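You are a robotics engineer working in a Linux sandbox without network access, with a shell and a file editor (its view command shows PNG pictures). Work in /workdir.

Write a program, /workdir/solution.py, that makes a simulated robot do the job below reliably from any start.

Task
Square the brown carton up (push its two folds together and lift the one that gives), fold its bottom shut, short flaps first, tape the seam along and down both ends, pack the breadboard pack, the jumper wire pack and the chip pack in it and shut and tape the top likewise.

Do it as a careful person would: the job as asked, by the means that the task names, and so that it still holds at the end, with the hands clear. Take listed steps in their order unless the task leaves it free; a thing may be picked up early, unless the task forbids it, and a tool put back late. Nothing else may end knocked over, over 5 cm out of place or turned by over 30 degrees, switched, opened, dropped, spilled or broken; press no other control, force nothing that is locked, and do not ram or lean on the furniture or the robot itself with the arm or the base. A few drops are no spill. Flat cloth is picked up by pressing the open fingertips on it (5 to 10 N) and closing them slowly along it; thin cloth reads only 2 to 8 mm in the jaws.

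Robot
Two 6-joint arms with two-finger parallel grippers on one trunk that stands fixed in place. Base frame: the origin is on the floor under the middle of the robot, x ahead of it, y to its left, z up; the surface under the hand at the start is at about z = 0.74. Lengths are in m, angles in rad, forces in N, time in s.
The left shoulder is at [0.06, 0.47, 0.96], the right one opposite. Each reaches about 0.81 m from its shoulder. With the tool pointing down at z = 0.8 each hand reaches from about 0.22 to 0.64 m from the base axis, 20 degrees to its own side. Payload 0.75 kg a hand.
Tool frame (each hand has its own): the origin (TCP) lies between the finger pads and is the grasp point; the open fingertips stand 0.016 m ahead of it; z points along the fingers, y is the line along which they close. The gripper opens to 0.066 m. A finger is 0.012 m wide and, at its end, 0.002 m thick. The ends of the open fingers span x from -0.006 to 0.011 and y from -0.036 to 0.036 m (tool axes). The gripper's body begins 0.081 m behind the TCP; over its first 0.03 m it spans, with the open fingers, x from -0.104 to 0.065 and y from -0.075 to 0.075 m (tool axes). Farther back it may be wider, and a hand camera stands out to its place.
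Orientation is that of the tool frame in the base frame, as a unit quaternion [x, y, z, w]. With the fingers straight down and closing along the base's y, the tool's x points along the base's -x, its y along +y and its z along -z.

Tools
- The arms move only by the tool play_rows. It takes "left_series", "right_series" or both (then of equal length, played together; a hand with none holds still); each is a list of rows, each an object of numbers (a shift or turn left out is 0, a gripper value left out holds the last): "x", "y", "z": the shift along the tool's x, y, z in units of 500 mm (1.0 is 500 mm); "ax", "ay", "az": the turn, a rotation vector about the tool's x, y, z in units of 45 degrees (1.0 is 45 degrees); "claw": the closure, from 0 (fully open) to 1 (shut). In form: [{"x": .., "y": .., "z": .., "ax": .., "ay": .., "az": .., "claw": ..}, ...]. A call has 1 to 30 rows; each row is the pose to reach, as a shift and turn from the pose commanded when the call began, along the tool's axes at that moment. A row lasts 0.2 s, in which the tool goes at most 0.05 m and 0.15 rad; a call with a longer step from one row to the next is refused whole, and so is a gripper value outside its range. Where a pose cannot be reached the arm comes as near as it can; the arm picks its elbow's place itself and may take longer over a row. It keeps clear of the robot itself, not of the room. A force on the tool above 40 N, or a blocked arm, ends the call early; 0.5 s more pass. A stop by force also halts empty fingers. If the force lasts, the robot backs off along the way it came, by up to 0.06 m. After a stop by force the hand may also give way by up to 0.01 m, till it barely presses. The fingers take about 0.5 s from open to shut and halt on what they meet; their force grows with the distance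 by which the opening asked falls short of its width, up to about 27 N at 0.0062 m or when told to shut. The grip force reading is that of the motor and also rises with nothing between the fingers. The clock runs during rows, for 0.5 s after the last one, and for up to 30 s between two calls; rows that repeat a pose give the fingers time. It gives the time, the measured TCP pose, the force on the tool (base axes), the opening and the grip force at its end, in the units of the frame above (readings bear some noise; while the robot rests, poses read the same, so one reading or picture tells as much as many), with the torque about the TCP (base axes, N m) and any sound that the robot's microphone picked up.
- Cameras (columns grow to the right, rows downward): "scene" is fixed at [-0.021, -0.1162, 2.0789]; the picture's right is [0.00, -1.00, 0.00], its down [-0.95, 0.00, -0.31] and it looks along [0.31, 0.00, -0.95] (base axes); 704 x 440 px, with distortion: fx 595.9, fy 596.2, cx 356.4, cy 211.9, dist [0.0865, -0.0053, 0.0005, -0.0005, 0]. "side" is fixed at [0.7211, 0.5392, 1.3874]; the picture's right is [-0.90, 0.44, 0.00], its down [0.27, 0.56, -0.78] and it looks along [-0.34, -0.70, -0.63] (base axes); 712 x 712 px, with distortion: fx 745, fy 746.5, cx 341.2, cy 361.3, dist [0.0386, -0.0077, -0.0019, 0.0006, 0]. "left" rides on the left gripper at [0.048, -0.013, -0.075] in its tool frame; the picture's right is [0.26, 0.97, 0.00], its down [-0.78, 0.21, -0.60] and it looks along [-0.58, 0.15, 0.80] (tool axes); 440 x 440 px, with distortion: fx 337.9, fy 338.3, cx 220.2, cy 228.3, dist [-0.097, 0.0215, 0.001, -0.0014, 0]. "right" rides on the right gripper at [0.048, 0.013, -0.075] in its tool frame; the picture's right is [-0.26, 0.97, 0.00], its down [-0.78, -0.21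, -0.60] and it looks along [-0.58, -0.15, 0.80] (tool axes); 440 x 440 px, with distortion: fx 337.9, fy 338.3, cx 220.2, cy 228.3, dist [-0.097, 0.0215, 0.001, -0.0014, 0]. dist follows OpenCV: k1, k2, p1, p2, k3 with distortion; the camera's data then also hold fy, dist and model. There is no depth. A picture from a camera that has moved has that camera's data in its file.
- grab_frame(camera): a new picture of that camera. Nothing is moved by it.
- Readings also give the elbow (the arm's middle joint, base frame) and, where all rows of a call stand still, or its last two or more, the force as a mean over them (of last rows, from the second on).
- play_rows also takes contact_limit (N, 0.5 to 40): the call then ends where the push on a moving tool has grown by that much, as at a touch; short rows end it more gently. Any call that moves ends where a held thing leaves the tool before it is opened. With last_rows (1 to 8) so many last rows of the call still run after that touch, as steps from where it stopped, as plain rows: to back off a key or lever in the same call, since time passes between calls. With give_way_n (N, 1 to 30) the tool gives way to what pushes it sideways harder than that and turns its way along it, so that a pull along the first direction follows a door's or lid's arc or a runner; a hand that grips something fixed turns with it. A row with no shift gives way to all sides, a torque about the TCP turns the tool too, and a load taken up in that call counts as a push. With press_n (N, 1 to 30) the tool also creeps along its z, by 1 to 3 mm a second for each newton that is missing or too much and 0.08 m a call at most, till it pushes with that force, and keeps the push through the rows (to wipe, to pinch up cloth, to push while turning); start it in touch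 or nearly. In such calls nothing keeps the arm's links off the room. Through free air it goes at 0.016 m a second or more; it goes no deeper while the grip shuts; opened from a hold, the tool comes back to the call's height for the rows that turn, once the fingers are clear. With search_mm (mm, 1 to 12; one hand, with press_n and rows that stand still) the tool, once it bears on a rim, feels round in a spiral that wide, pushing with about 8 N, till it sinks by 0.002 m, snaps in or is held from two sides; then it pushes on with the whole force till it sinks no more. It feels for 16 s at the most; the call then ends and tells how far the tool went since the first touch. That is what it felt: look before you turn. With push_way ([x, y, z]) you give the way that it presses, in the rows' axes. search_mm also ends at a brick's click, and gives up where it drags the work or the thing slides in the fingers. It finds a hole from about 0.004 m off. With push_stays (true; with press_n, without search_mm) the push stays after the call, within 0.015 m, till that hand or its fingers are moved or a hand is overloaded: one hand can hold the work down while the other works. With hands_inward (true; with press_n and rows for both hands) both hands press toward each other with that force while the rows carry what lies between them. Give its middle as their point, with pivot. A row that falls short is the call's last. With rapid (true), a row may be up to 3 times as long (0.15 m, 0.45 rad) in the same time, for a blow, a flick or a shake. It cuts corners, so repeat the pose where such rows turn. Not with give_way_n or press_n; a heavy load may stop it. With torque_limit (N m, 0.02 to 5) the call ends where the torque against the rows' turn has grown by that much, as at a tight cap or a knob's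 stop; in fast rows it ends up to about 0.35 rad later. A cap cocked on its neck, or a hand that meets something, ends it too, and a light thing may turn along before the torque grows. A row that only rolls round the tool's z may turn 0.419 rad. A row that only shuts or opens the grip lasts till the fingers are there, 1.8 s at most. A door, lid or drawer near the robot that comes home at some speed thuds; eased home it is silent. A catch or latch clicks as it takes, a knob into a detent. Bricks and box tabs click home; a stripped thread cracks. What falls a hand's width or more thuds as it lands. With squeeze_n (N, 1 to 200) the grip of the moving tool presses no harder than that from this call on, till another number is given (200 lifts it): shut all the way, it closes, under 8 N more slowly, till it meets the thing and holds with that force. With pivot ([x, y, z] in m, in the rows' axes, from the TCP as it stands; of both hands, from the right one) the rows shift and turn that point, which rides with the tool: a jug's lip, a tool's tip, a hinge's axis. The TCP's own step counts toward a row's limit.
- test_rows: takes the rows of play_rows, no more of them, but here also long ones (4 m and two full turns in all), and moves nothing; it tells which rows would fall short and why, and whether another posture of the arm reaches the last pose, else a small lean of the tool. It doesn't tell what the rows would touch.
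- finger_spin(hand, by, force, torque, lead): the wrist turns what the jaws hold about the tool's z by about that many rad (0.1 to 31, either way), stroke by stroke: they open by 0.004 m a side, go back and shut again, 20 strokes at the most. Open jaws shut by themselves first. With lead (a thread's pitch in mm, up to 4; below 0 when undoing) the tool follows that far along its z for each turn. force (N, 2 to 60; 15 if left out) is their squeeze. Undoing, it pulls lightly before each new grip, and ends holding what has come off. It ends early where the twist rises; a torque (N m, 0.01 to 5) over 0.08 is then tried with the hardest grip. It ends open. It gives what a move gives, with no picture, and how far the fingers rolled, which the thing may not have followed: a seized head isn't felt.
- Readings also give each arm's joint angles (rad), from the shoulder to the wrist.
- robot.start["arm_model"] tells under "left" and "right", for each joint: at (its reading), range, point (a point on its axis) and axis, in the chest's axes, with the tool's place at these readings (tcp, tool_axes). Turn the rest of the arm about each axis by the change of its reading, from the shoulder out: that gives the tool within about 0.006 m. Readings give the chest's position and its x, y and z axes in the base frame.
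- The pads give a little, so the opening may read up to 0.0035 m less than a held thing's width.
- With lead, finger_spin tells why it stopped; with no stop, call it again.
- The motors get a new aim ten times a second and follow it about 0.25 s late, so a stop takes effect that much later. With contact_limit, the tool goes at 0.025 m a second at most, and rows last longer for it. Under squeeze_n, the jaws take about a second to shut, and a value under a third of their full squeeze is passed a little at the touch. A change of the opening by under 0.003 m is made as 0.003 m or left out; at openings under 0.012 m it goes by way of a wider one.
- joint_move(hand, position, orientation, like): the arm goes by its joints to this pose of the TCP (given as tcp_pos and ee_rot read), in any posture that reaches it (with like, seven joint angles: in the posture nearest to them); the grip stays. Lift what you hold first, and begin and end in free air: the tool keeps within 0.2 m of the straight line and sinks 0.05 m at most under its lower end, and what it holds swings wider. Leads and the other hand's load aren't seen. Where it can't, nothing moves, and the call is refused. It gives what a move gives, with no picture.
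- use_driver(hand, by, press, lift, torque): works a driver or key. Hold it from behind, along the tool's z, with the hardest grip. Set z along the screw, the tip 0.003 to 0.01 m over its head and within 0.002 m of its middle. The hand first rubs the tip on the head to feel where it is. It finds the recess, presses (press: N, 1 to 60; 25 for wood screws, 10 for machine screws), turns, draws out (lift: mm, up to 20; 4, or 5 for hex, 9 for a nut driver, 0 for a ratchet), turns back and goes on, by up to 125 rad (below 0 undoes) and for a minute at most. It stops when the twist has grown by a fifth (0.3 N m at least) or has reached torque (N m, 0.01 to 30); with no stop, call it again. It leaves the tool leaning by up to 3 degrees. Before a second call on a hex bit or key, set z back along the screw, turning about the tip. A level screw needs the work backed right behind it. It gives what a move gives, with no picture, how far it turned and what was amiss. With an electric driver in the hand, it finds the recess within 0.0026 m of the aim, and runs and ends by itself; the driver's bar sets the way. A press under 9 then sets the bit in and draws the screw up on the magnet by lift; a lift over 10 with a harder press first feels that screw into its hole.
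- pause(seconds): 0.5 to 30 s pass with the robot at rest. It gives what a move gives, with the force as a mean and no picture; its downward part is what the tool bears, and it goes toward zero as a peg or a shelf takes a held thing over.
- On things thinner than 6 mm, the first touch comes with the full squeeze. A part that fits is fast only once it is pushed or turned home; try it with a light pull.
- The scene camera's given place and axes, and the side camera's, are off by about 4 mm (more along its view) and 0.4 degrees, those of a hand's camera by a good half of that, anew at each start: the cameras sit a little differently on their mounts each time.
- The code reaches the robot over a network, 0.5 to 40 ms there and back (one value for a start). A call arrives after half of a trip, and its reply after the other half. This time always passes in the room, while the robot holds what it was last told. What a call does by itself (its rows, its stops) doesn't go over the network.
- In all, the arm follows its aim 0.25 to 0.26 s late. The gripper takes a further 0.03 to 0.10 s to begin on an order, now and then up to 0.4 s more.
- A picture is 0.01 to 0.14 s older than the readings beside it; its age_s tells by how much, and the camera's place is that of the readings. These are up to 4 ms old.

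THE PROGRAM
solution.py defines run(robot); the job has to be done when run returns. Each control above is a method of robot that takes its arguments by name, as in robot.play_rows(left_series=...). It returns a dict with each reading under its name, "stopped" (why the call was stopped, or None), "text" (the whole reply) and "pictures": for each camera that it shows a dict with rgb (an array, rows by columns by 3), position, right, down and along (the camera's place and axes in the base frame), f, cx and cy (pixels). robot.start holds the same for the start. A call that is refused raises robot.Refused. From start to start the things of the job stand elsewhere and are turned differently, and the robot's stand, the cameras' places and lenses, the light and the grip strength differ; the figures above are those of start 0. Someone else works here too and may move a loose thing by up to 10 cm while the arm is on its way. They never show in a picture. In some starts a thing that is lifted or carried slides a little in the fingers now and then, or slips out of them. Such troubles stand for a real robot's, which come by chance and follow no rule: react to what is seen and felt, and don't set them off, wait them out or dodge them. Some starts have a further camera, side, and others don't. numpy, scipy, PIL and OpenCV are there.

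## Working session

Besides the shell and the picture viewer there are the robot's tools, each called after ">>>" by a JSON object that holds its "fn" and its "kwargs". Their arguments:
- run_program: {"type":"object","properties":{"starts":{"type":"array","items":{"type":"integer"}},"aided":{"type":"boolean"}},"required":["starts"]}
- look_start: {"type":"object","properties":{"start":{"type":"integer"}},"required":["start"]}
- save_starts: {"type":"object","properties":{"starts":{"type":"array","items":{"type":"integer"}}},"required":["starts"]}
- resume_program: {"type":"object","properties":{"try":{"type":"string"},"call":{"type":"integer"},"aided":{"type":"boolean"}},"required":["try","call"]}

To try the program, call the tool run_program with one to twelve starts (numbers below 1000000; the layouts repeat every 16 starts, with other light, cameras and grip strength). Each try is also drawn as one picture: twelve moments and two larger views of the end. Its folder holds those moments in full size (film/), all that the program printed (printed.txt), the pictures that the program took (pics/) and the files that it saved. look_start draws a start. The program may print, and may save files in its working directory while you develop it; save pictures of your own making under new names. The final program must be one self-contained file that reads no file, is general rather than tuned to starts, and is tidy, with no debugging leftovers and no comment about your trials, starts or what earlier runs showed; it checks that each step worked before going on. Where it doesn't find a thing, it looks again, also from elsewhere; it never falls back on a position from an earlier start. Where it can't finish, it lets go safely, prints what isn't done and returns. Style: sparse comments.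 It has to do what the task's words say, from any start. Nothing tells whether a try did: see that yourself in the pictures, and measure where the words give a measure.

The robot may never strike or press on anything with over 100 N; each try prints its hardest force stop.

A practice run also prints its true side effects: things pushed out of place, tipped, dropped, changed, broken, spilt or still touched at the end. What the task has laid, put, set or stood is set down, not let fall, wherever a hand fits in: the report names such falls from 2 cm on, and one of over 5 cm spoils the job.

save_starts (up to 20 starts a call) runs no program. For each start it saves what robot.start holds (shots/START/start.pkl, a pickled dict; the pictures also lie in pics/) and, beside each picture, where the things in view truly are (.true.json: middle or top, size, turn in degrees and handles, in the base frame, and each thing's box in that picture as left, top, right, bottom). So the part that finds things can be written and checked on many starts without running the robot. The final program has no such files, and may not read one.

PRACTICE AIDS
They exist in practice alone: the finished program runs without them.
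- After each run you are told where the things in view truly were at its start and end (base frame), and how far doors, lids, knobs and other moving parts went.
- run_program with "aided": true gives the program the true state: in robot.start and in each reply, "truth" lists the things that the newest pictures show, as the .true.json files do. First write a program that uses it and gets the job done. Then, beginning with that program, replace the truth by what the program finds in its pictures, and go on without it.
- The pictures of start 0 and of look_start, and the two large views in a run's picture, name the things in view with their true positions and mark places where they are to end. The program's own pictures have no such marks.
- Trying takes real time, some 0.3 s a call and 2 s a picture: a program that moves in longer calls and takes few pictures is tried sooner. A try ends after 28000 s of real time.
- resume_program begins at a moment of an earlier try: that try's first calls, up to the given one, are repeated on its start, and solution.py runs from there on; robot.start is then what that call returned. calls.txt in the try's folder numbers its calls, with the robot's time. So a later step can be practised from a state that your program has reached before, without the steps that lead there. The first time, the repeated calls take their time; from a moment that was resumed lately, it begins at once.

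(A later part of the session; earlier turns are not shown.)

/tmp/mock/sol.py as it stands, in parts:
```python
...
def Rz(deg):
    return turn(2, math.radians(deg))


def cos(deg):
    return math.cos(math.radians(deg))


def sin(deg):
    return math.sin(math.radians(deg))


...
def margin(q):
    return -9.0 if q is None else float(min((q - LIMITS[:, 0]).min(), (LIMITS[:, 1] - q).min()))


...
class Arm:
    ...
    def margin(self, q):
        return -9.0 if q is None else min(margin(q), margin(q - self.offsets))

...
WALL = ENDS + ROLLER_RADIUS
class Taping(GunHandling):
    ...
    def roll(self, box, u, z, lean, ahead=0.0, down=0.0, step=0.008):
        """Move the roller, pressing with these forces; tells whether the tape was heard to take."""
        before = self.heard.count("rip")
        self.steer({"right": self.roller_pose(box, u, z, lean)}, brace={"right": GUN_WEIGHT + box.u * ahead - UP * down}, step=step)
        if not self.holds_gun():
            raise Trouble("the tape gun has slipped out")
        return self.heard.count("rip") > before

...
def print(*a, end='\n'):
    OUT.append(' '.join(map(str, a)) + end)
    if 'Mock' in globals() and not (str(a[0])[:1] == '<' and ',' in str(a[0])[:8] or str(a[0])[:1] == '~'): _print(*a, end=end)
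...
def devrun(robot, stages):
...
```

```bash
cd /workdir && cat p/b_arms.py; cat dev/x8.py; sed -n 84,112p p/z_dev.py; cat mk
```

```text
# Moving the arms

SAG = V(0, -0.0135, -0.0095, 0, 0, 0)
RUB = 0.85 * V(0.0027, 0.0115, 0.0095, 0.0035, 0.0035, 0.003)
STIFF = V(70, 225, 225, 70, 130, 9)


class Trouble(Exception):
    pass


class Unseen(Trouble):
    pass


def capped(v, most):
    return v * min(1.0, most / max(np.linalg.norm(v), 1e-9))


class Arm:
    """What one arm is to do: its point `tip` (tool axes) belongs at `at`, turned as `R`, and pushes with `press`.
    `lead` and `twist` are small corrections learnt from the readings."""

    def __init__(self, side, reply):
        self.side = side
        self.offsets, self.base, self.tip = np.zeros(6), np.zeros(3), np.zeros(3)
        self.read(reply)
        self.restart(self.q)

    def restart(self, q):
        self.goal, self.drift = q, np.zeros(6)
        self.cmd, self.aim = fk(self.side, q - self.offsets), self.fk(q)
        self.at, self.R = self.aim[0] + self.aim[1] @ self.tip, self.aim[1]
        self.lead, self.twist, self.press, self.pressed = np.zeros((4, 3))
        self.yields = False

    def read(self, reply):
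        h = self.side
        told = joints_of(reply, h)
        self.q = told + self.offsets
        self.tcp, self.axes = self.fk(self.q)
        self.tcp = self.tcp + reply[h + "_tcp_pos"] - fk(h, told)[0]
        self.push = -V(*reply[h + "_contact_force"])
        self.width, self.grip = reply[h + "_width"], reply[h + "_grip_force"]

    def fk(self, q):
        p, R = fk(self.side, q)
        return p + self.base, R

    def posture(self, p, R, bend=1):
        return posture(self.side, p - self.base, R, bend)

    def margin(self, q):
        return -9.0 if q is None else min(margin(q), margin(q - self.offsets))

    @property
    def pos(self):
        return self.tcp + self.axes @ self.tip

    def use(self, tip):
        self.at = self.at + self.R @ (tip - self.tip)
        self.lead = self.lead + (rv(self.twist) - np.eye(3)) @ self.R @ (tip - self.tip)
        self.tip = tip

    def pose(self):
        """The TCP's pose; where the arm is too short, the hand leans toward the shoulder."""
        at, R = self.at + self.lead, rv(self.twist) @ self.R
        for _ in range(50):
            hand = R @ (self.tip + UP * HAND)
            back = SHOULDER[self.side] + self.base - at + hand
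            if np.linalg.norm(back) < REACH:
                break
            R = rv(unit(np.cross(back, hand)) * 0.005) @ R
        return at - R @ self.tip, R

    def sweep(self, q0, q1, n):
        """Postures from q0 to q1 in which the tool doesn't dip; the wrist skips its straight position in one step."""
        lowest, straight, way = min(fk(self.side, q)[0][2] for q in (q0, q1)), self.offsets[4], [q0]
        for q in np.linspace(q0, q1, n + 1)[1:]:
            p, R = fk(self.side, q)
            raised = ik(self.side, V(*p[:2], max(p[2], lowest)), R, q)
            q = q if raised is None else np.r_[raised[:3], q[3:]]
            bent = np.copysign(0.065, q[4] - straight)
            q[4] = straight + max(q[4] - straight, bent, key=abs)
            if bent * (way[-1][4] - straight) < 0:
                way += [np.r_[way[-1][:4], straight + side * bent, way[-1][5]] for side in (-1, 1)]
            way.append(q)
        return way[1:]

    def order(self, p, R, press):
        """The command that brings the soft joints to this pose against sag, friction and the push."""
        q = ik(self.side, p - self.base, R, self.goal)
        if self.margin(q) < 0.03 or np.abs(q - self.goal).max() > 0.9:
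            raise Trouble(f"the {self.side} arm cannot reach {np.round(p, 3)}")
        self.drift = np.clip(self.drift + (q - self.goal) / 0.002, -1, 1)
        self.goal, self.aim, self.pressed = q, (p, R), press
        axes, points = chain(self.side, q)[:2]
        bend = np.cross(axes, p - self.base + R @ self.tip - points) @ press / STIFF
        return fk(self.side, q - self.offsets + SAG + RUB * self.drift + bend)

    def trim(self, by_force=True, gain=0.7, most=0.007):
        """Correct by the last reading: by the place, and along the push by the force."""
        miss, along = self.at - self.pos, np.zeros(3)
        if self.yields:
            way = unit(self.press)
            lack = ((self.pressed - self.push) @ way) * (0.0017 - 0.0011 * way[2] ** 2) * by_force
            along = way * np.clip(self.lead @ way + gain * np.clip(lack, -0.012, 0.012), -0.03, 0.03)
            self.lead, miss = self.lead - way * (self.lead @ way), miss - way * (miss @ way)
        self.lead = along + capped(self.lead + gain * miss, most)
        self.twist = capped(self.twist + gain * rlog(self.R @ self.axes.T), 0.04)

    def rebase(self):
        """Take the place reached as the aim, with the command unchanged."""
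        self.lead, self.at = self.lead + self.at - self.pos, self.pos

    def relax(self):
        self.at = self.pos
        self.lead, self.twist, self.press = np.zeros((3, 3))


class Arms:
    def __init__(self, robot):
        self.robot = robot
        self.arm = {h: Arm(h, robot.start) for h in HANDS}
        self.left, self.right = self.arm["left"], self.arm["right"]
        self.heard = ""

    def take(self, reply):
        self.reply = reply
        self.heard += reply.get("heard") or ""
        for a in self.arm.values():
            a.read(reply)

    def play(self, paths, **options):
        """paths: hand -> one (position, axes, claw) for each row."""
        n = max(map(len, paths.values()))
        trial = {h: copy.copy(self.arm[h]) for h in paths}
        orders = {h: [] for h in paths}
        for k in range(n):
            legs, parts = {}, 1
            for h, a in trial.items():
                p, R, claw = paths[h][min(k, len(paths[h]) - 1)]
                (p0, R0), a.cmd = a.cmd, a.order(p, R, a.pressed + (a.press - a.pressed) / min(n - k, max(3 - k, 1)))
                legs[h] = (p0, R0, a.cmd[0] - p0, rlog(R0.T @ a.cmd[1]), claw)
                parts = max(parts, math.ceil(np.linalg.norm(legs[h][2]) / 0.048), math.ceil(np.linalg.norm(legs[h][3]) / 0.145))
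            for h, (p0, R0, shift, spin, claw) in legs.items():
                orders[h] += [(p0 + shift * s, R0 @ rv(spin * s), claw) for s in np.arange(1, parts + 1) / parts]
        n = max(map(len, orders.values()))
        for i in range(0, n, 30):
            series = {}
            for h, path in orders.items():
                a = self.arm[h]
                p0, R0 = a.cmd
                rows = series[h + "_series"] = []
                for p, R, claw in path[i:i + 30]:
                    step = np.r_[R0.T @ (p - p0) / 0.5, rlog(R0.T @ R) / (math.pi / 4)]
                    rows.append(dict(zip(("x", "y", "z", "ax", "ay", "az"), map(float, step))))
                    if claw is not None:
                        rows[-1]["claw"] = float(claw)
                a.cmd, a.goal, a.aim, a.drift, a.pressed = (p, R), trial[h].goal, trial[h].aim, trial[h].drift, trial[h].pressed
            self.take(self.robot.play_rows(**series, **options))
            if self.reply["stopped"] or "out of reach" in self.reply["text"]:
                for h in HANDS if self.reply["stopped"] else paths:
                    self.arm[h].restart(self.arm[h].q)
                raise Trouble(f"a move was stopped: {self.reply['stopped'] or 'out of reach'}")
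        for h in paths:
            a = self.arm[h]
            if np.abs(a.q - a.goal).max() > 1:
                a.restart(a.q)
                raise Trouble(f"the {h} arm did not follow")

    def go(self, ways, step=0.035, hold=0, **options):
        """ways: hand -> waypoint or list of them, each (place, axes, claw); None keeps. Hands go in step."""
        ways = {h: w if isinstance(w, list) else [w] for h, w in ways.items()}
        paths = {h: [] for h in ways}
        last = {h: self.arm[h].aim for h in ways}
        for k in range(max(map(len, ways.values()))):
            legs, n = {}, 1
            for h, way in ways.items():
                a = self.arm[h]
                at, R, claw = (*way[min(k, len(way) - 1)], None, None, None)[:3]
                a.at, a.R = a.at if at is None else at, a.R if R is None else R
                (p0, R0), (p1, R1) = last[h], a.pose()
                legs[h] = (p0 + R0 @ a.tip, p1 + R1 @ a.tip, R0, rlog(R0.T @ R1), claw)
                far = max(np.linalg.norm(p1 - p0), np.linalg.norm(legs[h][1] - legs[h][0]))
                n = max(n, math.ceil(far / step), math.ceil(np.linalg.norm(legs[h][3]) / min(0.11, 6 * step)))
                last[h] = (p1, R1)
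            for h, (t0, t1, R0, spin, claw) in legs.items():
                for s in np.arange(1, n + 1) / n:
                    R = R0 @ rv(spin * s)
                    paths[h].append((t0 + (t1 - t0) * s - R @ self.arm[h].tip, R, claw))
        self.play({h: path + path[-1:] * hold for h, path in paths.items()}, **options)

    def steer(self, ways, push={}, brace={}, step=0.02, by_force=True, **options):
        """Like go, after a correction by the last reading. push: hand -> force that it is to keep up,
        brace: hand -> force that it is to bear in its place."""
        for h in ways:
            a = self.arm[h]
            a.press, a.yields = push.get(h, brace.get(h, np.zeros(3))), h in push
            a.trim(by_force)
        self.go(ways, step, **options)

    def settle(self, hands=HANDS, within=0.0015, push={}, tries=4):
        for _ in range(tries):
            off = []
            for h in hands:
                a = self.arm[h]
                miss = a.at - a.pos
                if h in push:
                    way = unit(push[h])
                    miss += way * ((np.linalg.norm(push[h]) - a.push @ way) * 0.0008 - miss @ way)
                off.append(np.linalg.norm(miss))
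            if max(off) < within:
                return
            self.steer({h: () for h in hands}, push)

    def feel(self, hands, way=-UP, force=5.0, far=0.04, step=0.003):
        """Creep on till each hand bears on something; gives the places, None for no touch."""
        rest = {h: self.arm[h].push @ way for h in hands}
        found = {}
        for _ in range(math.ceil(far / step)):
            self.go({h: (self.arm[h].at + way * step,) for h in hands if h not in found})
            found.update({h: self.arm[h].pos for h in hands if h not in found and self.arm[h].push @ way > rest[h] + force})
            if len(found) == len(hands):
                break
        return {h: found.get(h) for h in hands}

    def swing(self, goals, hold=0, bend=1):
        """Go by the joints through free air. goals: hand -> (place, axes, claw)."""
        spans, n = {}, 1
        for h, goal in goals.items():
            a = self.arm[h]
            a.relax()
            a.at, a.R, claw = (*goal, None)[:3]
            q1 = a.posture(*a.pose(), bend)
            if a.margin(q1) < 0.03:
                raise Trouble(f"the {h} arm cannot reach {np.round(a.at, 3)}")
            q0 = a.goal
            spans[h] = (q0, q1, claw)
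            poses = [fk(h, q0 + (q1 - q0) * s) for s in np.linspace(0, 1, 21)]
            for (p0, R0), (p1, R1) in zip(poses, poses[1:]):
                n = max(n, math.ceil(20 * np.linalg.norm(p1 - p0) / 0.04), math.ceil(20 * np.linalg.norm(rlog(R0.T @ R1)) / 0.12))
        paths = {h: [(*self.arm[h].fk(q), claw) for q in self.arm[h].sweep(q0, q1, n)] for h, (q0, q1, claw) in spans.items()}
        self.play({h: path + path[-1:] * hold for h, path in paths.items()})

    def travel(self, h, q):
        """A joint move, which also sets the commanded pose anew."""
        a, s = self.arm[h], -SIDE[h]
        told = q - a.offsets
        p, R = fk(h, told)
        like = V(s * told[0], told[1], 0, told[2], s * told[3], told[4], s * told[5])
        self.take(self.robot.joint_move(hand=h, position=p.tolist(), orientation=Rot.from_matrix(R).as_quat().tolist(),
                                        like=like.tolist()))
        a.restart(q)
def strip(J):
    b=J.carton; J.start_strip(b); J.end_strip(b); J.find_carton([b.end])
def run(robot): devrun(robot,[('strip',strip)])
after('find_gun', _gun); after('nudge_gun', lambda J, *a: print('nudged', J.robot.n)); after('move_gun', lambda J, *a: print('moved', J.robot.n)); after('turn_gun', lambda J, *a: print('turned', J.robot.n))
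STAGES = [(n, (lambda J, f=f: getattr(J, f.__name__)())) for n, (_, f) in zip('cal park square stand short close flip load short2 close2'.split(), STEPS)]
import io as _io
class _P(_pk.Pickler):
    def persistent_id(s, o): return o.__name__ if isinstance(o, type) and globals().get(o.__name__) is o and o.__module__ == Done.__module__ else None
class _U(_pk.Unpickler):
    def persistent_load(s, n): return globals()[n]
def mark(J, name):
    f = _io.BytesIO(); _P(f).dump({k: v for k, v in J.__dict__.items() if k not in ('robot',)} | {'reply': {k: v for k, v in getattr(J, 'reply', {}).items() if k != 'pictures'}})
    MARKS[name] = (J.robot.n, f.getvalue())
def devrun(robot, stages):
    spy = Spy(robot, RESUME[1] if RESUME else 0)
    if RESUME:
        J = Job.__new__(Job); J.__dict__.update(_U(_io.BytesIO(_z.decompress(_b64.b64decode(RESUME[2])))).load()); J.robot = spy
        names = [s[0] for s in stages]; stages = stages[names.index(RESUME[0]):]
    else: J = Job(spy)
    spy.job = J
    try:
        for name, f in stages:
            print('==', name, spy.n); mark(J, name); f(J)
        mark(J, 'end')
    except Done: print('gave up')
    except Exception as e:
        import traceback; print('EXC', repr(e)[:200], [(f.name, f.lineno) for f in traceback.extract_tb(e.__traceback__)[1:]], 'call', spy.n)
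    finally:
        open('dev.txt', 'w').write(''.join(OUT)); 'Mock' in globals() or _print(*[l[:150] for l in ''.join(OUT).splitlines() if '!!' in l or 'EXC' in l or 'NOTE' in l][:8], sep='\n')
        _pk.dump(LOG, open('log.pkl', 'wb')); _pk.dump(MARKS, open('marks.pkl', 'wb'))
def DBG(fits, cost, errors):
    f = sorted(fits, key=cost); print('   ', *[f"{ff(x.flaps) or int(x.shear)}:{cost(x):.0f}" for x in f[:4]], f'n{len(errors(f[0]))} {(np.abs(errors(f[0])) < 3).mean():.2f}')
#!/usr/bin/env python3
# mk EXPERIMENT.py [RUN MARK [AS]]: build a dev solution.py, optionally resuming at a mark of a run
import sys,glob,pickle,base64,zlib
a=sys.argv[1:]; res=None
if len(a)>1:
    exec(open('/workdir/dev/rp.py').read()); R=rp(a[1]); n,st=pickle.load(open(R+'/marks.pkl','rb'))[a[2]]
    res=(a[-1],n,base64.b64encode(zlib.compress(st)).decode()); print('resume',R.split('/')[-1],n)
s=''.join(open(f).read() for f in sorted(glob.glob('/workdir/p/*.py')))+f'RESUME={res!r}\n'+open(a[0]).read()
open('/workdir/solution.py','w').write(s)
```

```bash
cd /workdir
cat > dev/x9.py <<'E'
def strip(J):
    box=J.carton
    for z,lean in ((-0.047,6),(-0.028,6),(-0.009,6)):
        for depth,step in ((0.006,0.004),(0.012,0.008),(0.014,0.025),(0.022,0.035),(0.03,0.047)):
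            J.roll(box,-WALL-0.008,z,lean); J.roll(box,-WALL-0.006,z,lean)
            r=J.roll(box,-WALL+depth,z,lean,4.5,step=step)
            print('NOTE',z,depth,step,r,J.right.grip)
            if r: break
        J.roll(box,-WALL-0.008,z,lean); J.roll(box,-WALL-0.03,z,lean+8)
def run(robot): devrun(robot,[('strip',strip)])
E
./mk dev/x9.py 78.27 269 strip
```

```text
resume 078_start27 269
```

>>> {"fn": "resume_program", "kwargs": {"try": "078_start27", "call": 269, "aided": true}}

```text
start 27: the program ran to its end; ended at 415 s after 36 calls; force stops 0; side effects: kit carton back bottom is still touched; kit carton front bottom is still touched; kit gun is still touched; picture: runs/079_start27/film.png
truly, at the start (base frame, m): brown carton middle [0.411, -0.099, 0.742], turned -104.0 degrees; breadboard pack middle [0.571, 0.13, 0.75], turned 115.0 degrees; brown carton inside top [0.368, -0.089, 0.813], turned -104.0 degrees; jumper wire pack middle [0.364, 0.147, 0.753], turned -15.0 degrees; chip pack middle [0.248, 0.061, 0.752], turned 123.0 degrees; brown carton back wall middle [0.378, -0.235, 0.751], turned to 178.0 degrees (shut 90.0, open 0.0); brown carton back bottom flap middle [0.294, -0.215, 0.751], turned to 0.0 degrees (shut 90.0, open 0.0); brown carton back top flap middle [0.462, -0.255, 0.751], turned to 0.0 degrees (shut 90.0, open 0.0); brown carton front bottom flap middle [0.327, -0.079, 0.742], turned to 0.0 degrees (shut 90.0, open 0.0); brown carton left wall middle [0.418, -0.07, 0.748], turned to 2.0 degrees (shut 90.0, open 0.0); brown carton left bottom flap middle [0.338, -0.05, 0.748], turned to 0.0 degrees (shut 90.0, open 0.0); brown carton front top flap middle [0.495, -0.119, 0.742], turned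 to 0.0 degrees (shut 90.0, open 0.0); brown carton left top flap middle [0.498, -0.089, 0.748], turned to 0.0 degrees (shut 90.0, open 0.0); red tape gun middle [0.363, -0.434, 0.769], turned 8.0 degrees; red meter lead middle [0.57, 0.408, 0.806]; black meter lead middle [0.576, 0.406, 0.806]
truly, at the end (base frame, m): brown carton middle [0.285, -0.166, 0.861], turned -60.0 degrees; breadboard pack middle [0.378, 0.563, 0.81], turned -180.0 degrees; brown carton inside top [0.347, -0.131, 0.906], turned -60.0 degrees; jumper wire pack middle [0.376, 0.477, 0.813], turned 0.0 degrees; chip pack middle [0.374, 0.391, 0.812], turned 180.0 degrees; brown carton left bottom flap middle [0.315, -0.077, 0.908], turned to 90.0 degrees (shut 90.0, open 0.0); brown carton front bottom flap middle [0.316, -0.149, 0.912], turned to 90.3 degrees (shut 90.0, open 0.0); brown carton back bottom flap middle [0.382, -0.118, 0.912], turned to 90.3 degrees (shut 90.0, open 0.0); brown carton left wall middle [0.298, -0.045, 0.861], turned to 87.4 degrees (shut 90.0, open 0.0); red tape gun middle [0.431, -0.278, 1.036], turned -46.0 degrees; brown carton back wall middle [0.413, -0.101, 0.861], turned to 92.6 degrees (shut 90.0, open 0.0); brown carton right bottom flap middle [0.383, -0.19, 0.908], turned to 90.0 degrees (shut 90.0, open 0.0); brown carton left top flap middle [0.298, -0.045, 0.779], turned to 0.0 degrees (shut 90.0, open 0.0); brown carton right wall middle [0.399, -0.222, 0.861], turned to 87.4 degrees (shut 90.0, open 0.0); brown carton front top flap middle [0.284, -0.167, 0.775], turned to -2.0 degrees (shut 90.0, open 0.0); brown carton back top flap middle [0.41, -0.102, 0.775], turned to 4.4 degrees (shut 90.0, open 0.0)
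truly, parts that move: brown carton back wall turns from 90 (shut) to 0 (open) degrees: 178 at the start, 45 to 178 on the way, 92.6 at the end; brown carton back bottom flap turns from 90 (shut) to 0 (open) degrees: 0 at the start, -0.5 to 90.3 on the way, 90.3 at the end; brown carton back top flap turns from 90 (shut) to 0 (open) degrees: 0 at the start, -1 to 4.4 on the way, 4.4 at the end; brown carton front bottom flap turns from 90 (shut) to 0 (open) degrees: 0 at the start, -0.7 to 90.3 on the way, 90.3 at the end; brown carton left wall turns from 90 (shut) to 0 (open) degrees: 2 at the start, 2 to 135 on the way, 87.4 at the end; brown carton left bottom flap turns from 90 (shut) to 0 (open) degrees: 0 at the start, 0 to 132.3 on the way, 90 at the end; brown carton front top flap turns from 90 (shut) to 0 (open) degrees: 0 at the start, -2 to 6.5 on the way, -2 at the end; brown carton left top flap turns from 90 (shut) to 0 (open) degrees: 0 at the start, 0 to 0 on the way, 0 at the end
NOTE -0.047 0.006 0.004 False 20.1
NOTE -0.047 0.012 0.008 False 20.5
NOTE -0.047 0.014 0.025 False 20.7
NOTE -0.047 0.022 0.035 False 20.2
NOTE -0.047 0.03 0.047 False 20.2
NOTE -0.028 0.006 0.004 False 19.8
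NOTE -0.028 0.012 0.008 False 20.0
NOTE -0.028 0.014 0.025 False 19.7
```

```bash
cd /workdir && cut -c1-120 runs/079_start27/dev.txt | grep -v "^<-12[24]"
```

```text
== strip 269
<-110,-47,6@272> ro 1,-120,-51 sl 0,1,5 e 1,9,2 P 2,3,4 w28 | 0,-2,-1 30
NOTE -0.047 0.006 0.004 False 20.1
<-104,-47,6@275> ro 4,-118,-53 sl 1,2,5 e -1,5,1 P 2,4,5 w30 | 0,-2,-1 30
NOTE -0.047 0.012 0.008 False 20.5
<-102,-47,6@278> ro 8,-119,-55 sl 1,3,7 e 1,6,1 P 3,5,5 w35 | 0,-2,-1 30
NOTE -0.047 0.014 0.025 False 20.7
<-94,-47,6@281> ro 4,-120,-57 sl -0,2,8 e -0,3,1 P 3,6,4 w40 | 0,-2,-1 30
NOTE -0.047 0.022 0.035 False 20.2
<-86,-47,6@284> ro 4,-121,-58 sl -1,2,9 e -1,-3,2 P 3,6,4 w40 | 0,-2,-1 30
NOTE -0.047 0.03 0.047 False 20.2
<-146,-47,14@286> ro 7,-156,-60 sl -1,3,2 e -1,0,0 P -1,1,2 w21 | 1,-3,-1 30
<-110,-28,6@289> ro 7,-119,-44 sl 1,3,4 e 1,6,-0 P 2,4,5 w28 | 1,-3,-1 30
NOTE -0.028 0.006 0.004 False 19.8
<-104,-28,6@292> ro 10,-120,-43 sl 1,4,6 e 1,6,1 P 3,4,5 w30 | 1,-3,-1 30
NOTE -0.028 0.012 0.008 False 20.0
<-102,-28,6@295> ro 13,-120,-45 sl 2,4,6 e -0,7,1 P 2,3,5 w35 | 1,-3,-1 30
NOTE -0.028 0.014 0.025 False 19.7
~<-94,-28,6@298> ro 11,-120,-46 sl -1,4,7 e 1,2,1 P 3,4,6 w38 | 1,-3,-1 30
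NOTE -0.028 0.022 0.035 True 19.5
snap<-146,-28,14@300> ro 13,-161,-47 sl 2,5,3 e -1,-1,-0 P 2,1,5 w23 | 2,-2,-1 30
~<-110,-9,6@303> ro 14,-119,-28 sl 2,5,3 e 1,2,1 P 1,5,6 w23 | 2,-2,-1 30
NOTE -0.009 0.006 0.004 True 20.0
snap<-146,-9,14@305> ro 14,-162,-27 sl 2,5,3 e -0,-2,0 P 2,1,6 w23 | 2,-2,-1 30
```

```bash
cd /workdir && cat > dev/x9.py <<'E'
VAR=dict(v=0,yaw=0)
_rp=Taping.roller_pose
def rp(J,box,u,z,lean):
    at,R=_rp(J,box,u,z,lean); return at+box.v*VAR['v'], Rz(VAR['yaw'])@R
Taping.roller_pose=rp
def strip(J):
    box=J.carton; lean=5
    def press(z,v0,v1,yaw):
        VAR.update(v=v0,yaw=yaw)
        J.roll(box,-WALL-0.012,z,lean); J.roll(box,-WALL-0.008,z,lean)
        r=J.roll(box,-WALL+0.003,z,lean,4.5,step=0.004)
        VAR.update(v=v1)
        r2=r or J.roll(box,-WALL+0.008,z,lean,4.5,step=0.004)
        print('NOTE',z,v0,v1,yaw,r,r2)
        J.roll(box,-WALL-0.012,z,lean)
        return r2
    for z,vs in ((-0.044,((0.006,-0.01,0),(-0.008,0.008,0),(0,0,-12))),(-0.027,((0,0,0),(0,0,-12),(-0.008,0.008,0),(0.006,-0.01,0))),(-0.009,((0,0,0),(-0.008,0.008,0),(0,0,-12),(0.006,-0.01,0)))):
        for v in vs:
            if press(z,*v): break
        VAR.update(v=0,yaw=0)
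        J.roll(box,-WALL-0.03,z,lean+8)
def run(robot): devrun(robot,[('strip',strip)])
E
./mk dev/x9.py 78.27 269 strip
```

```text
resume 078_start27 269
```

>>> {"fn": "resume_program", "kwargs": {"try": "078_start27", "call": 269, "aided": true}}

```text
start 27: the program ran to its end; ended at 449 s after 58 calls; force stops 0; side effects: kit carton back bottom is still touched; kit carton front bottom is still touched; kit gun is still touched; picture: runs/080_start27/film.png
truly, at the start (base frame, m): brown carton middle [0.411, -0.099, 0.742], turned -104.0 degrees; breadboard pack middle [0.571, 0.13, 0.75], turned 115.0 degrees; brown carton inside top [0.368, -0.089, 0.813], turned -104.0 degrees; jumper wire pack middle [0.364, 0.147, 0.753], turned -15.0 degrees; chip pack middle [0.248, 0.061, 0.752], turned 123.0 degrees; brown carton back wall middle [0.378, -0.235, 0.751], turned to 178.0 degrees (shut 90.0, open 0.0); brown carton back bottom flap middle [0.294, -0.215, 0.751], turned to 0.0 degrees (shut 90.0, open 0.0); brown carton back top flap middle [0.462, -0.255, 0.751], turned to 0.0 degrees (shut 90.0, open 0.0); brown carton front bottom flap middle [0.327, -0.079, 0.742], turned to 0.0 degrees (shut 90.0, open 0.0); brown carton left wall middle [0.418, -0.07, 0.748], turned to 2.0 degrees (shut 90.0, open 0.0); brown carton left bottom flap middle [0.338, -0.05, 0.748], turned to 0.0 degrees (shut 90.0, open 0.0); brown carton front top flap middle [0.495, -0.119, 0.742], turned to 0.0 degrees (shut 90.0, open 0.0); brown carton left top flap middle [0.498, -0.089, 0.748], turned to 0.0 degrees (shut 90.0, open 0.0); red tape gun middle [0.363, -0.434, 0.769], turned 8.0 degrees; red meter lead middle [0.57, 0.408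, 0.806]; black meter lead middle [0.576, 0.406, 0.806]
truly, at the end (base frame, m): brown carton middle [0.285, -0.166, 0.861], turned -60.0 degrees; breadboard pack middle [0.378, 0.563, 0.81], turned -180.0 degrees; brown carton inside top [0.347, -0.131, 0.906], turned -60.0 degrees; jumper wire pack middle [0.376, 0.477, 0.813], turned 0.0 degrees; chip pack middle [0.374, 0.391, 0.812], turned 180.0 degrees; brown carton left bottom flap middle [0.315, -0.077, 0.908], turned to 90.0 degrees (shut 90.0, open 0.0); brown carton front bottom flap middle [0.316, -0.149, 0.912], turned to 90.3 degrees (shut 90.0, open 0.0); brown carton back bottom flap middle [0.382, -0.118, 0.912], turned to 90.3 degrees (shut 90.0, open 0.0); red tape gun middle [0.435, -0.276, 1.044], turned -29.0 degrees; brown carton left wall middle [0.299, -0.045, 0.861], turned to 87.4 degrees (shut 90.0, open 0.0); brown carton back wall middle [0.413, -0.101, 0.861], turned to 92.6 degrees (shut 90.0, open 0.0); brown carton right bottom flap middle [0.383, -0.19, 0.908], turned to 90.0 degrees (shut 90.0, open 0.0); brown carton left top flap middle [0.299, -0.045, 0.779], turned to 0.0 degrees (shut 90.0, open 0.0); brown carton right wall middle [0.399, -0.222, 0.861], turned to 87.4 degrees (shut 90.0, open 0.0); brown carton front top flap middle [0.284, -0.167, 0.775], turned to -2.1 degrees (shut 90.0, open 0.0); brown carton back top flap middle [0.41, -0.102, 0.775], turned to 4.4 degrees (shut 90.0, open 0.0)
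truly, parts that move: brown carton back wall turns from 90 (shut) to 0 (open) degrees: 178 at the start, 92.6 to 178 on the way, 92.6 at the end; brown carton back bottom flap turns from 90 (shut) to 0 (open) degrees: 0 at the start, 0 to 90.3 on the way, 90.3 at the end; brown carton back top flap turns from 90 (shut) to 0 (open) degrees: 0 at the start, 0 to 4.4 on the way, 4.4 at the end; brown carton front bottom flap turns from 90 (shut) to 0 (open) degrees: 0 at the start, 0 to 90.3 on the way, 90.3 at the end; brown carton left wall turns from 90 (shut) to 0 (open) degrees: 2 at the start, 2 to 87.4 on the way, 87.4 at the end; brown carton left bottom flap turns from 90 (shut) to 0 (open) degrees: 0 at the start, 0 to 90 on the way, 90 at the end; brown carton front top flap turns from 90 (shut) to 0 (open) degrees: 0 at the start, -2.1 to 0 on the way, -2.1 at the end; brown carton left top flap turns from 90 (shut) to 0 (open) degrees: 0 at the start, 0 to 0 on the way, 0 at the end
NOTE -0.044 0.006 -0.01 0 False False
NOTE -0.044 -0.008 0.008 0 False False
NOTE -0.044 0 0 -12 False False
NOTE -0.027 0 0 0 False False
NOTE -0.027 0 0 -12 False False
NOTE -0.027 -0.008 0.008 0 False False
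NOTE -0.027 0.006 -0.01 0 False False
NOTE -0.009 0 0 0 False False
```

```bash
cd /workdir && cut -c1-120 runs/080_start27/dev.txt | grep -v "^<-12[48]"
```

```text
== strip 269
<-113,-44,5@272> ro 5,-119,-48 sl -2,-0,4 e 1,7,1 P 3,3,5 w26 | 0,-2,-1 30
<-108,-44,5@273> ro 6,-119,-50 sl 4,5,5 e 1,5,-0 P -3,2,3 w28 | 0,-2,-1 30
NOTE -0.044 0.006 -0.01 0 False False
<-113,-44,5@277> ro 7,-119,-50 sl 1,5,4 e 1,7,1 P 3,4,5 w26 | 0,-2,-1 30
<-108,-44,5@278> ro 18,-118,-50 sl 1,4,4 e -1,4,-0 P 3,4,5 w28 | 0,-2,-1 30
NOTE -0.044 -0.008 0.008 0 False False
<-113,-44,5@282> ro 19,-123,-51 sl 2,7,4 e 0,10,1 P 3,4,5 w28 | 0,-2,-1 30
<-108,-44,5@283> ro 22,-121,-50 sl 3,8,4 e 1,6,1 P 2,4,5 w28 | 0,-2,-1 30
NOTE -0.044 0 0 -12 False False
<-146,-44,13@285> ro 24,-160,-49 sl 2,8,3 e -0,-2,0 P 3,1,5 w26 | 0,-2,-1 30
<-113,-27,5@288> ro 25,-119,-34 sl 3,7,4 e 1,8,1 P 3,5,5 w28 | 1,-3,-1 30
<-108,-27,5@289> ro 25,-119,-33 sl 3,8,4 e -1,4,1 P 2,4,5 w28 | 1,-3,-1 30
NOTE -0.027 0 0 0 False False
<-113,-27,5@293> ro 26,-121,-35 sl 3,8,4 e 2,11,-0 P 2,3,5 w28 | 1,-3,-1 30
<-108,-27,5@294> ro 26,-121,-34 sl 3,9,4 e 1,6,1 P 3,3,5 w28 | 1,-3,-1 30
NOTE -0.027 0 0 -12 False False
<-113,-27,5@298> ro 20,-119,-34 sl 3,9,4 e -0,8,1 P 2,5,5 w28 | 2,-2,-1 30
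<-108,-27,5@299> ro 36,-119,-35 sl 2,9,4 e -0,4,0 P 2,4,5 w28 | 2,-2,-1 30
NOTE -0.027 -0.008 0.008 0 False False
<-113,-27,5@303> ro 34,-121,-36 sl 2,9,4 e 1,8,0 P 1,4,5 w28 | 2,-2,-1 30
<-108,-27,5@304> ro 19,-120,-36 sl 1,9,5 e 1,5,0 P -3,3,4 w28 | 2,-2,-1 30
NOTE -0.027 0.006 -0.01 0 False False
<-146,-27,13@306> ro 30,-161,-34 sl 3,9,3 e -1,-2,-1 P 3,1,6 w26 | 2,-2,-1 30
<-113,-9,5@309> ro 29,-120,-17 sl 2,9,4 e -0,8,0 P 3,5,5 w28 | 2,-2,-1 30
<-108,-9,5@310> ro 32,-120,-17 sl 3,10,4 e 0,4,1 P 2,4,6 w28 | 2,-2,-1 30
NOTE -0.009 0 0 0 False False
<-113,-9,5@314> ro 24,-121,-16 sl 3,9,4 e 1,9,1 P 3,4,6 w28 | 2,-2,-1 30
<-108,-9,5@315> ro 32,-120,-18 sl 2,8,5 e 0,5,1 P 1,3,5 w28 | 2,-2,-1 30
NOTE -0.009 -0.008 0.008 0 False False
<-113,-9,5@319> ro 30,-121,-17 sl 5,9,4 e 1,13,1 P 3,3,5 w28 | 2,-2,-1 30
<-108,-9,5@320> ro 29,-121,-17 sl 2,10,4 e 2,9,2 P 2,4,6 w28 | 2,-2,-1 30
NOTE -0.009 0 0 -12 False False
<-113,-9,5@324> ro 38,-120,-18 sl 3,10,5 e 1,10,0 P 2,4,5 w28 | 2,-2,-1 30
<-108,-9,5@325> ro 23,-120,-18 sl 2,10,5 e 2,7,2 P -2,2,5 w28 | 2,-2,-1 30
NOTE -0.009 0.006 -0.01 0 False False
<-146,-9,13@327> ro 34,-162,-17 sl 4,10,3 e 0,-3,-0 P 3,1,6 w26 | 2,-2,-1 30
```

```bash
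cd /workdir && cat dev/env.py | head -20; sed -n 1,137p p/a_geo.py | grep -n "RANGE\|LIMIT\|HAND_POINTS\|def margin\|REACH\|def posture" ; sed -n '/^def margin/,/^def /p;/^HAND_POINTS/,+3p' p/a_geo.py; sed -n '1,110p' p/m_job.py
```

```text
from scipy.optimize import least_squares
import glob,os
exec(''.join(open(f).read() for f in sorted(glob.glob('/workdir/p/*.py'))))
print=_print
85:UPPER, BENT, FORE, HAND, REACH = math.hypot(0.3, 0.06), math.atan2(0.06, 0.3), 0.3, 0.2, 0.599
86:LIMITS = np.array([[-3.05, 3.05], [-1.81, 1.22], [0.04, 3.1], [-3.05, 3.05], [-1.83, 2.19], [-3.05, 3.05]])
112:def postures(h, p, R):
129:def posture(h, p, R, bend=1):
134:def margin(q):
135:    return -9.0 if q is None else float(min((q - LIMITS[:, 0]).min(), (LIMITS[:, 1] - q).min()))
def margin(q):
    return -9.0 if q is None else float(min((q - LIMITS[:, 0]).min(), (LIMITS[:, 1] - q).min()))




# Squaring the carton up and turning it

ENDS = LONG / 2 + BOARD
FLAT_AT = V(0.34, -0.045, TABLE)
TURN_AT, LOAD_AT = V(0.37, -0.08), V(0.34, 0.01, 0)
FOLD_AT, NEAR_AT = V(0.355, -0.1, 35), V(0.38, -0.11, 30)
RIM = {"bottom": 0.912, "top": 0.8425}
FOLDS = ((0, 0, 0, 0), (0, 70, 0, 70), (90, 90, 90, 90), (35, 80, 35, 80), (35, 75, 0, 75), (0, 0, 0, 70), (0, 70, 0, 0))


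class Tube:
    """The carton lying on its front wall, whose middle is c."""
    end, flaps = "side", ()

    def __init__(self, x, y, yaw, shear=2.2):
        self.c, self.yaw, self.shear, self.W = V(x, y, TABLE), yaw, shear, Rz(yaw)

    def model(self):
        return lying(*self.c[:2], self.yaw, self.shear)


class Box:
    """The standing carton: the middle c of its upper rim, u along the seam and v across it.
    Flap angles go far, right, near, left."""

    def __init__(self, end, x, y, yaw, shear=90, *flaps):
        self.end, self.c, self.yaw, self.shear, self.flaps = end, V(x, y, RIM[end]), yaw, shear, flaps or (0,) * 4
        self.W = Rz(yaw)
        self.v, self.u = self.W[:, 0], self.W[:, 1]

    def at(self, u, v, z):
        return self.c + self.W @ V(v, u, z)

    def holds(self, points, room=0.0):
        """Which points lie within its walls and under its rim."""
        v, u, z = ((points - self.c) @ self.W).T
        return (np.abs(v) < SHORT / 2 + room) & (np.abs(u) < LONG / 2 + room) & (z < room)

    def toward(self, other, part):
        x, y, _ = self.c + (other.c - self.c) * part
        return Box(self.end, x, y, self.yaw + (other.yaw - self.yaw) * part)

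    def model(self):
        lower = (90 * (self.end == "top"),) * 4
        return {"card": carton(self.c - UP * HIGH / 2, self.W @ Ry(-90), self.shear, lower, self.flaps)}

    def tape_in(self, views):
        """Which pieces of the strip show: eight along the seam, then three down each end."""

        def shows(view, spot, out):
            pixels = view.pixels(spot + np.outer((0, -0.045, 0.045), self.v))
            middle, *beside = ndimage.map_coordinates(view.tint[..., 1], pixels.T[::-1], order=1)
            return unit(view.p - spot) @ out > 0.3 and middle < min(-0.75, min(beside) - 0.2)

        pieces = [(self.at(u, 0, 0.002), UP) for u in np.linspace(-0.09, 0.09, 8)]
        pieces += [(self.at(side * ENDS, 0, z), side * self.u) for side in (-1, 1) for z in (-0.011, -0.028, -0.046)]
        return np.array([any(shows(view, *piece) for view in views) for piece in pieces])


class Turning(Packing):
    def examine(self, middle, yaw, ends, hands=HANDS):
        """The carton as it is. ends: which of its side, bottom and top may be up."""
        W = Rz(yaw)
        views = self.around(V(*middle, 0.88), W[:, 1], hands)
        seen = sightings(views, {"card": block(V(*middle, 0.84), W, 0.2)[None]}, 0.1)
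        errors = lambda carton: misfit(views, seen, carton.model())
        guesses = [(partial(Box, end), V(*middle, yaw, 88, *flaps), V(0.02, 0.02, 8, 5, 12, 12, 12, 12))
                   for end in ends if end != "side" for flaps in FOLDS]
        guesses += [(Tube, V(*middle + W[:2, 1] * cos(shear) * SHORT / 2, yaw, shear), V(0.02, 0.02, 8, 15))
                    for shear in (2, 30, 60, 84) if "side" in ends]
        fits = [kind(*solve(lambda x: errors(kind(*x)), start, doubt, (25, 12, 6, 3, 2, 1, 1))) for kind, start, doubt in guesses]
        if "top" in ends and "bottom" in ends:
            # Shut and upside down, it has the same outline as upright and open; the tape tells them apart.
            fits = [fit for fit in fits if fit.end == "bottom" and fit.tape_in(views).mean() > 0.5] or [fit for fit in fits if fit.end == "top"]
        card, other = ([(k, "card", view.ideal(np.argwhere((view.mask("card") | view.mask("roll")) == wanted)[::97, ::-1]))
                        for k, view in enumerate(views)] for wanted in (True, False))

        def cost(fit):
            """Where the views don't tell, the flaps count as folded."""
            left_out, taken_in = misfit(views, card, fit.model()) > 3, misfit(views, other, fit.model()) < -3
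            return np.minimum(np.abs(errors(fit)), 6).sum() + 6 * left_out.sum() + 3 * taken_in.sum() - 0.3 * sum(fit.flaps)

        carton = min(fits, key=cost); DBG(fits, cost, errors)
        if (np.abs(errors(carton)) < 3).sum() < 50 + 0.55 * len(errors(carton)):
            raise Trouble("the carton does not stand as it should")
        if carton.end != "side":
            carton.tape = carton.tape_in(views)
        return carton

    def find_carton(self, ends):
        return self.examine(*self.search("carton", self.spot_card), ends)

    def place_flat(self):
        """Draw the flat carton to where both hands can work on it."""
        for _ in range(5):
            flat = Tube(*self.search("flat carton", self.spot_flat))
            if np.abs(flat.c - FLAT_AT).max() < 0.012 and abs(flat.yaw) < 3:
                return flat
            grips = {"left": V(0, 0.06, 0.0085), "right": V(0, -0.16, 0.012)}
            self.drag({h: (flat.c + flat.W @ grip, FLAT_AT + grip) for h, grip in grips.items()})
        raise Trouble("the flat carton does not slide")

    def pinch_folds(self, flat):
        L, R, O, W = self.left, self.right, flat.c, flat.W
        ey = W[:, 1]
        L.use(V(0, -0.002, 0.012))
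        R.use(V(0, -0.033, 0.012))
        self.swing({"left": (O + 0.118 * ey + 0.07 * UP, W @ leaning("left", 34), 1),
```

```bash
cd /workdir && sed -n 84,133p p/a_geo.py; grep -n -A3 "^HAND_POINTS" p/*.py; cat p/n_flaps.py | sed -n 1,95p; sed -n '/def slide/,/def flip/p' p/m_job.py
```

```text
SHOULDER = {"left": V(0.06, 0.47, 0.96), "right": V(0.06, -0.47, 0.96)}
UPPER, BENT, FORE, HAND, REACH = math.hypot(0.3, 0.06), math.atan2(0.06, 0.3), 0.3, 0.2, 0.599
LIMITS = np.array([[-3.05, 3.05], [-1.81, 1.22], [0.04, 3.1], [-3.05, 3.05], [-1.83, 2.19], [-3.05, 3.05]])
TOOL0 = np.array([[0, 0, 1.0], [0, 1, 0], [-1, 0, 0]])


def joints_of(reply, h):
    q, s = reply[h + "_joint angles"], -SIDE[h]
    return V(s * q[0], q[1], q[3], s * q[4], q[5], s * q[6])


def chain(h, q):
    """The joints' axes, points on them, and the tool's pose."""
    R1 = turn(2, q[0])
    elbow = SHOULDER[h] + R1 @ turn(1, q[1]) @ V(0.06, 0, 0.3)
    R3 = R1 @ turn(1, q[1] + q[2] - math.pi / 2)
    wrist = elbow + R3[:, 0] * FORE
    R4 = R3 @ turn(0, q[3])
    R = R4 @ turn(1, q[4]) @ turn(0, q[5]) @ TOOL0
    axes = np.array([UP, R1[:, 1], R1[:, 1], R3[:, 0], R4[:, 1], R[:, 2]])
    points = np.array([SHOULDER[h], SHOULDER[h], elbow, wrist, wrist, wrist])
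    return axes, points, wrist + R[:, 2] * HAND, R


def fk(h, q):
    return chain(h, q)[2:]


def postures(h, p, R):
    w = p - R[:, 2] * HAND - SHOULDER[h]
    r, d = math.hypot(w[0], w[1]), np.linalg.norm(w)
    if not 0.1 < d < UPPER + FORE - 1e-4:
        return []
    q1 = math.atan2(w[1], w[0])
    q2 = math.atan2(r, w[2]) - math.acos((UPPER ** 2 + d * d - FORE ** 2) / (2 * UPPER * d)) - BENT
    q3 = math.acos((d * d - UPPER ** 2 - FORE ** 2) / (2 * UPPER * FORE)) + BENT
    M = (turn(2, q1) @ turn(1, q2 + q3 - math.pi / 2)).T @ R @ TOOL0.T
    return [V(q1, q2, q3, math.atan2(s * M[1, 0], -s * M[2, 0]), s * math.acos(np.clip(M[0, 0], -1, 1)),
              math.atan2(s * M[0, 1], s * M[0, 2])) for s in (1, -1)]


def ik(h, p, R, near):
    return min(postures(h, p, R), key=lambda q: np.abs(q - near).sum(), default=None)


def posture(h, p, R, bend=1):
    """The joint angles for a pose, with the wrist bent to the given side."""
    return next((q for q in postures(h, p, R) if q[4] * bend > 0), None)


p/e_packs.py:15:HAND_POINTS = hand_points()
p/e_packs.py-16-CARRY_HEIGHT, HOVER, HANDY = 0.89, V(0.02, 0, -0.075), V(0.46, 0.12)
p/e_packs.py-17-
p/e_packs.py-18-


# Folding the flaps

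class Folding(Turning):
    def fold_short(self, box):
        """Crease both short flaps far in, so that they stay down."""
        at = lambda h, r, angle: box.at(SIDE[h] * (LONG / 2 - r * sin(angle)), 0, r * cos(angle) - 0.005)
        for a in self.arm.values():
            a.use(V(0, 0, 0.012))
        self.swing({h: (at(h, 0.06, -35) + UP * 0.08, box.W @ leaning(h, 25), 1) for h in HANDS})
        self.unmoved(box)
        self.steer({h: (at(h, 0.06, -25),) for h in HANDS})
        self.steer({h: (at(h, 0.055, -10),) for h in HANDS})
        for angle in range(10, 141, 20):
            k = np.clip((angle - 50) / 70, 0, 1)
            self.steer({h: (at(h, 0.052 - 0.017 * k, angle - 4), box.W @ leaning(h, 25 - 5 * k)) for h in HANDS}, step=0.01)
        self.go({h: (a.at + UP * 0.12 + SIDE[h] * box.u * 0.02, box.W @ leaning(h, 25)) for h, a in self.arm.items()})
        self.rest()

    @staticmethod
    def flap_grip(h, box, angle, back=0.0, out=0.0):
        """The right hand's pose at the right end of the far long flap, or the left's at the left end of the near one."""
        u, v = -SIDE[h] * box.u, -SIDE[h] * box.v
        along, normal = UP * cos(angle) - v * sin(angle), v * cos(angle) + UP * sin(angle)
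        tilt = 75 if h == "left" else 60
        R = frame(u * sin(tilt) - along * cos(tilt), -SIDE[h] * normal)
        return box.c + v * (SHORT + BOARD) / 2 - u * 0.077 + along * 0.051 + normal * out - R[:, 2] * back, R

    def pinch_flap(self, h, box, angle):
        self.arm[h].use(np.zeros(3))
        self.swing({h: (*self.flap_grip(h, box, angle, 0.07), 0)}, bend=-SIDE[h])
        if h == "right":
            self.unmoved(box)
        self.steer({h: self.flap_grip(h, box, angle)})
        self.steer({h: (None, None, 1)}, hold=4)
        if not 0.001 < self.arm[h].width < 0.006:
            raise Trouble("the flap is not in the fingers")

    def draw(self, found, box, angle):
        """The right hand takes the far long flap and draws the carton to `box`."""
        self.pinch_flap("right", found, angle)
        way = [found.toward(box, part) for part in (0.25, 0.5, 0.75, 1)]
        self.go({"right": [(p + UP * 0.002, R) for p, R in (self.flap_grip("right", step, angle) for step in way)]}, 0.01)
        self.steer({"right": self.flap_grip("right", box, angle)})

    def pass_short(self, box):
        """The left hand keeps the short flaps down till the far long flap has come over them."""
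        L, u, W = self.left, box.u, box.W
        L.use(V(0, -0.0345, 0.015))
        self.swing({"left": (box.at(0.073, 0, 0.13), W @ leaning("left", 32), 0)})
        self.steer({"left": [(box.at(0.003, 0, 0.076),), (box.at(-0.047, 0.015, 0.061),)], "right": ()})
        self.steer({"left": [(box.at(-0.047, 0.015, -0.003), W @ leaning("left", 25)), (box.at(-0.047, -0.004, -0.005),)]}, step=0.008)
        for angle in (20, 40):
            self.steer({"right": self.flap_grip("right", box, angle)}, step=0.012)
        self.go({"left": [(L.at + UP * 0.06 + u * 0.01, W @ leaning("left", 32)), (L.at + UP * 0.13 + u * 0.1,)]}, 0.015)

    def crease_near(self, box):
        """With the far flap in the right hand, the left creases the near one so that it stays leaning in."""
        self.steer({"right": self.flap_grip("right", box, 70)}, step=0.01)
        self.steer({"right": ()})
        self.pinch_flap("left", box, 0)
        for angle in (25, 50, 72):
            self.steer({"left": self.flap_grip("left", box, angle)}, step=0.012)
        self.go({"left": self.flap_grip("left", box, 42)}, 0.02)
        self.go({"left": (None, None, 0.5)}, hold=3)
        self.go({"left": self.flap_grip("left", box, 42, 0.08)}, 0.02)

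    def fold_long(self, found, goal):
        """The right hand folds the far long flap and the left the near one.
        The carton is drawn to `goal`, where the left hand goes on holding both."""
        L, box, begun = self.left, Box(found.end, *FOLD_AT), found.flaps[0] > 20
        self.draw(found, box, 38 * begun)
        if not begun:
            self.pass_short(box)
        self.steer({"right": [self.flap_grip("right", box, angle) for angle in (54, 70)]}, step=0.012)
        if found.flaps[2] < 22:
            self.crease_near(Box(box.end, *NEAR_AT))
        box = goal
        self.steer({"right": self.flap_grip("right", box, 70)}, step=0.01)
        self.steer({"right": ()})
        near = lambda angle: box.at(0.04, 0.037 * sin(angle) - SHORT / 2 - BOARD * cos(angle), 0.001 + 0.037 * cos(angle) + BOARD * sin(angle))
        L.use(V(0.011, -0.0335, 0.016))
        self.swing({"left": (near(34) + UP * 0.06, box.W @ leaning("left", 42) @ Rz(90), 0)})
        self.steer({"left": (near(34) + UP * 0.01,)})
        for angle in (50, 72):
            self.steer({"left": (near(angle),)}, brace={"left": -UP * (angle - 40) / 3}, step=0.008)
        self.go({"right": (*self.flap_grip("right", box, 70, 0, 0.004), 0.7)}, hold=3)
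        self.go({"right": self.flap_grip("right", box, 70, 0.08, 0.006)}, 0.015)
        self.hold_down(near(90))
        self.rest(["right"])

    def hold_down(self, *pose):
        self.steer({"left": pose}, {"left": -UP * 16}, step=0.008, by_force=False)
        self.settle(["left"], 0.003, {"left": -UP * 22})
    def slide(self, box, goal):
        """Shift and turn the standing carton on the table."""
        self.clasp(box, box.at(0, 0, -0.035), 0, 58)
        for step in (box.toward(goal, part) for part in (0.25, 0.5, 0.75, 1)):
            self.carry([(step.at(0, 0, -0.034), step.W, 0, 58)], 0.012)
        self.unclasp()

    def flip(self, box):
```

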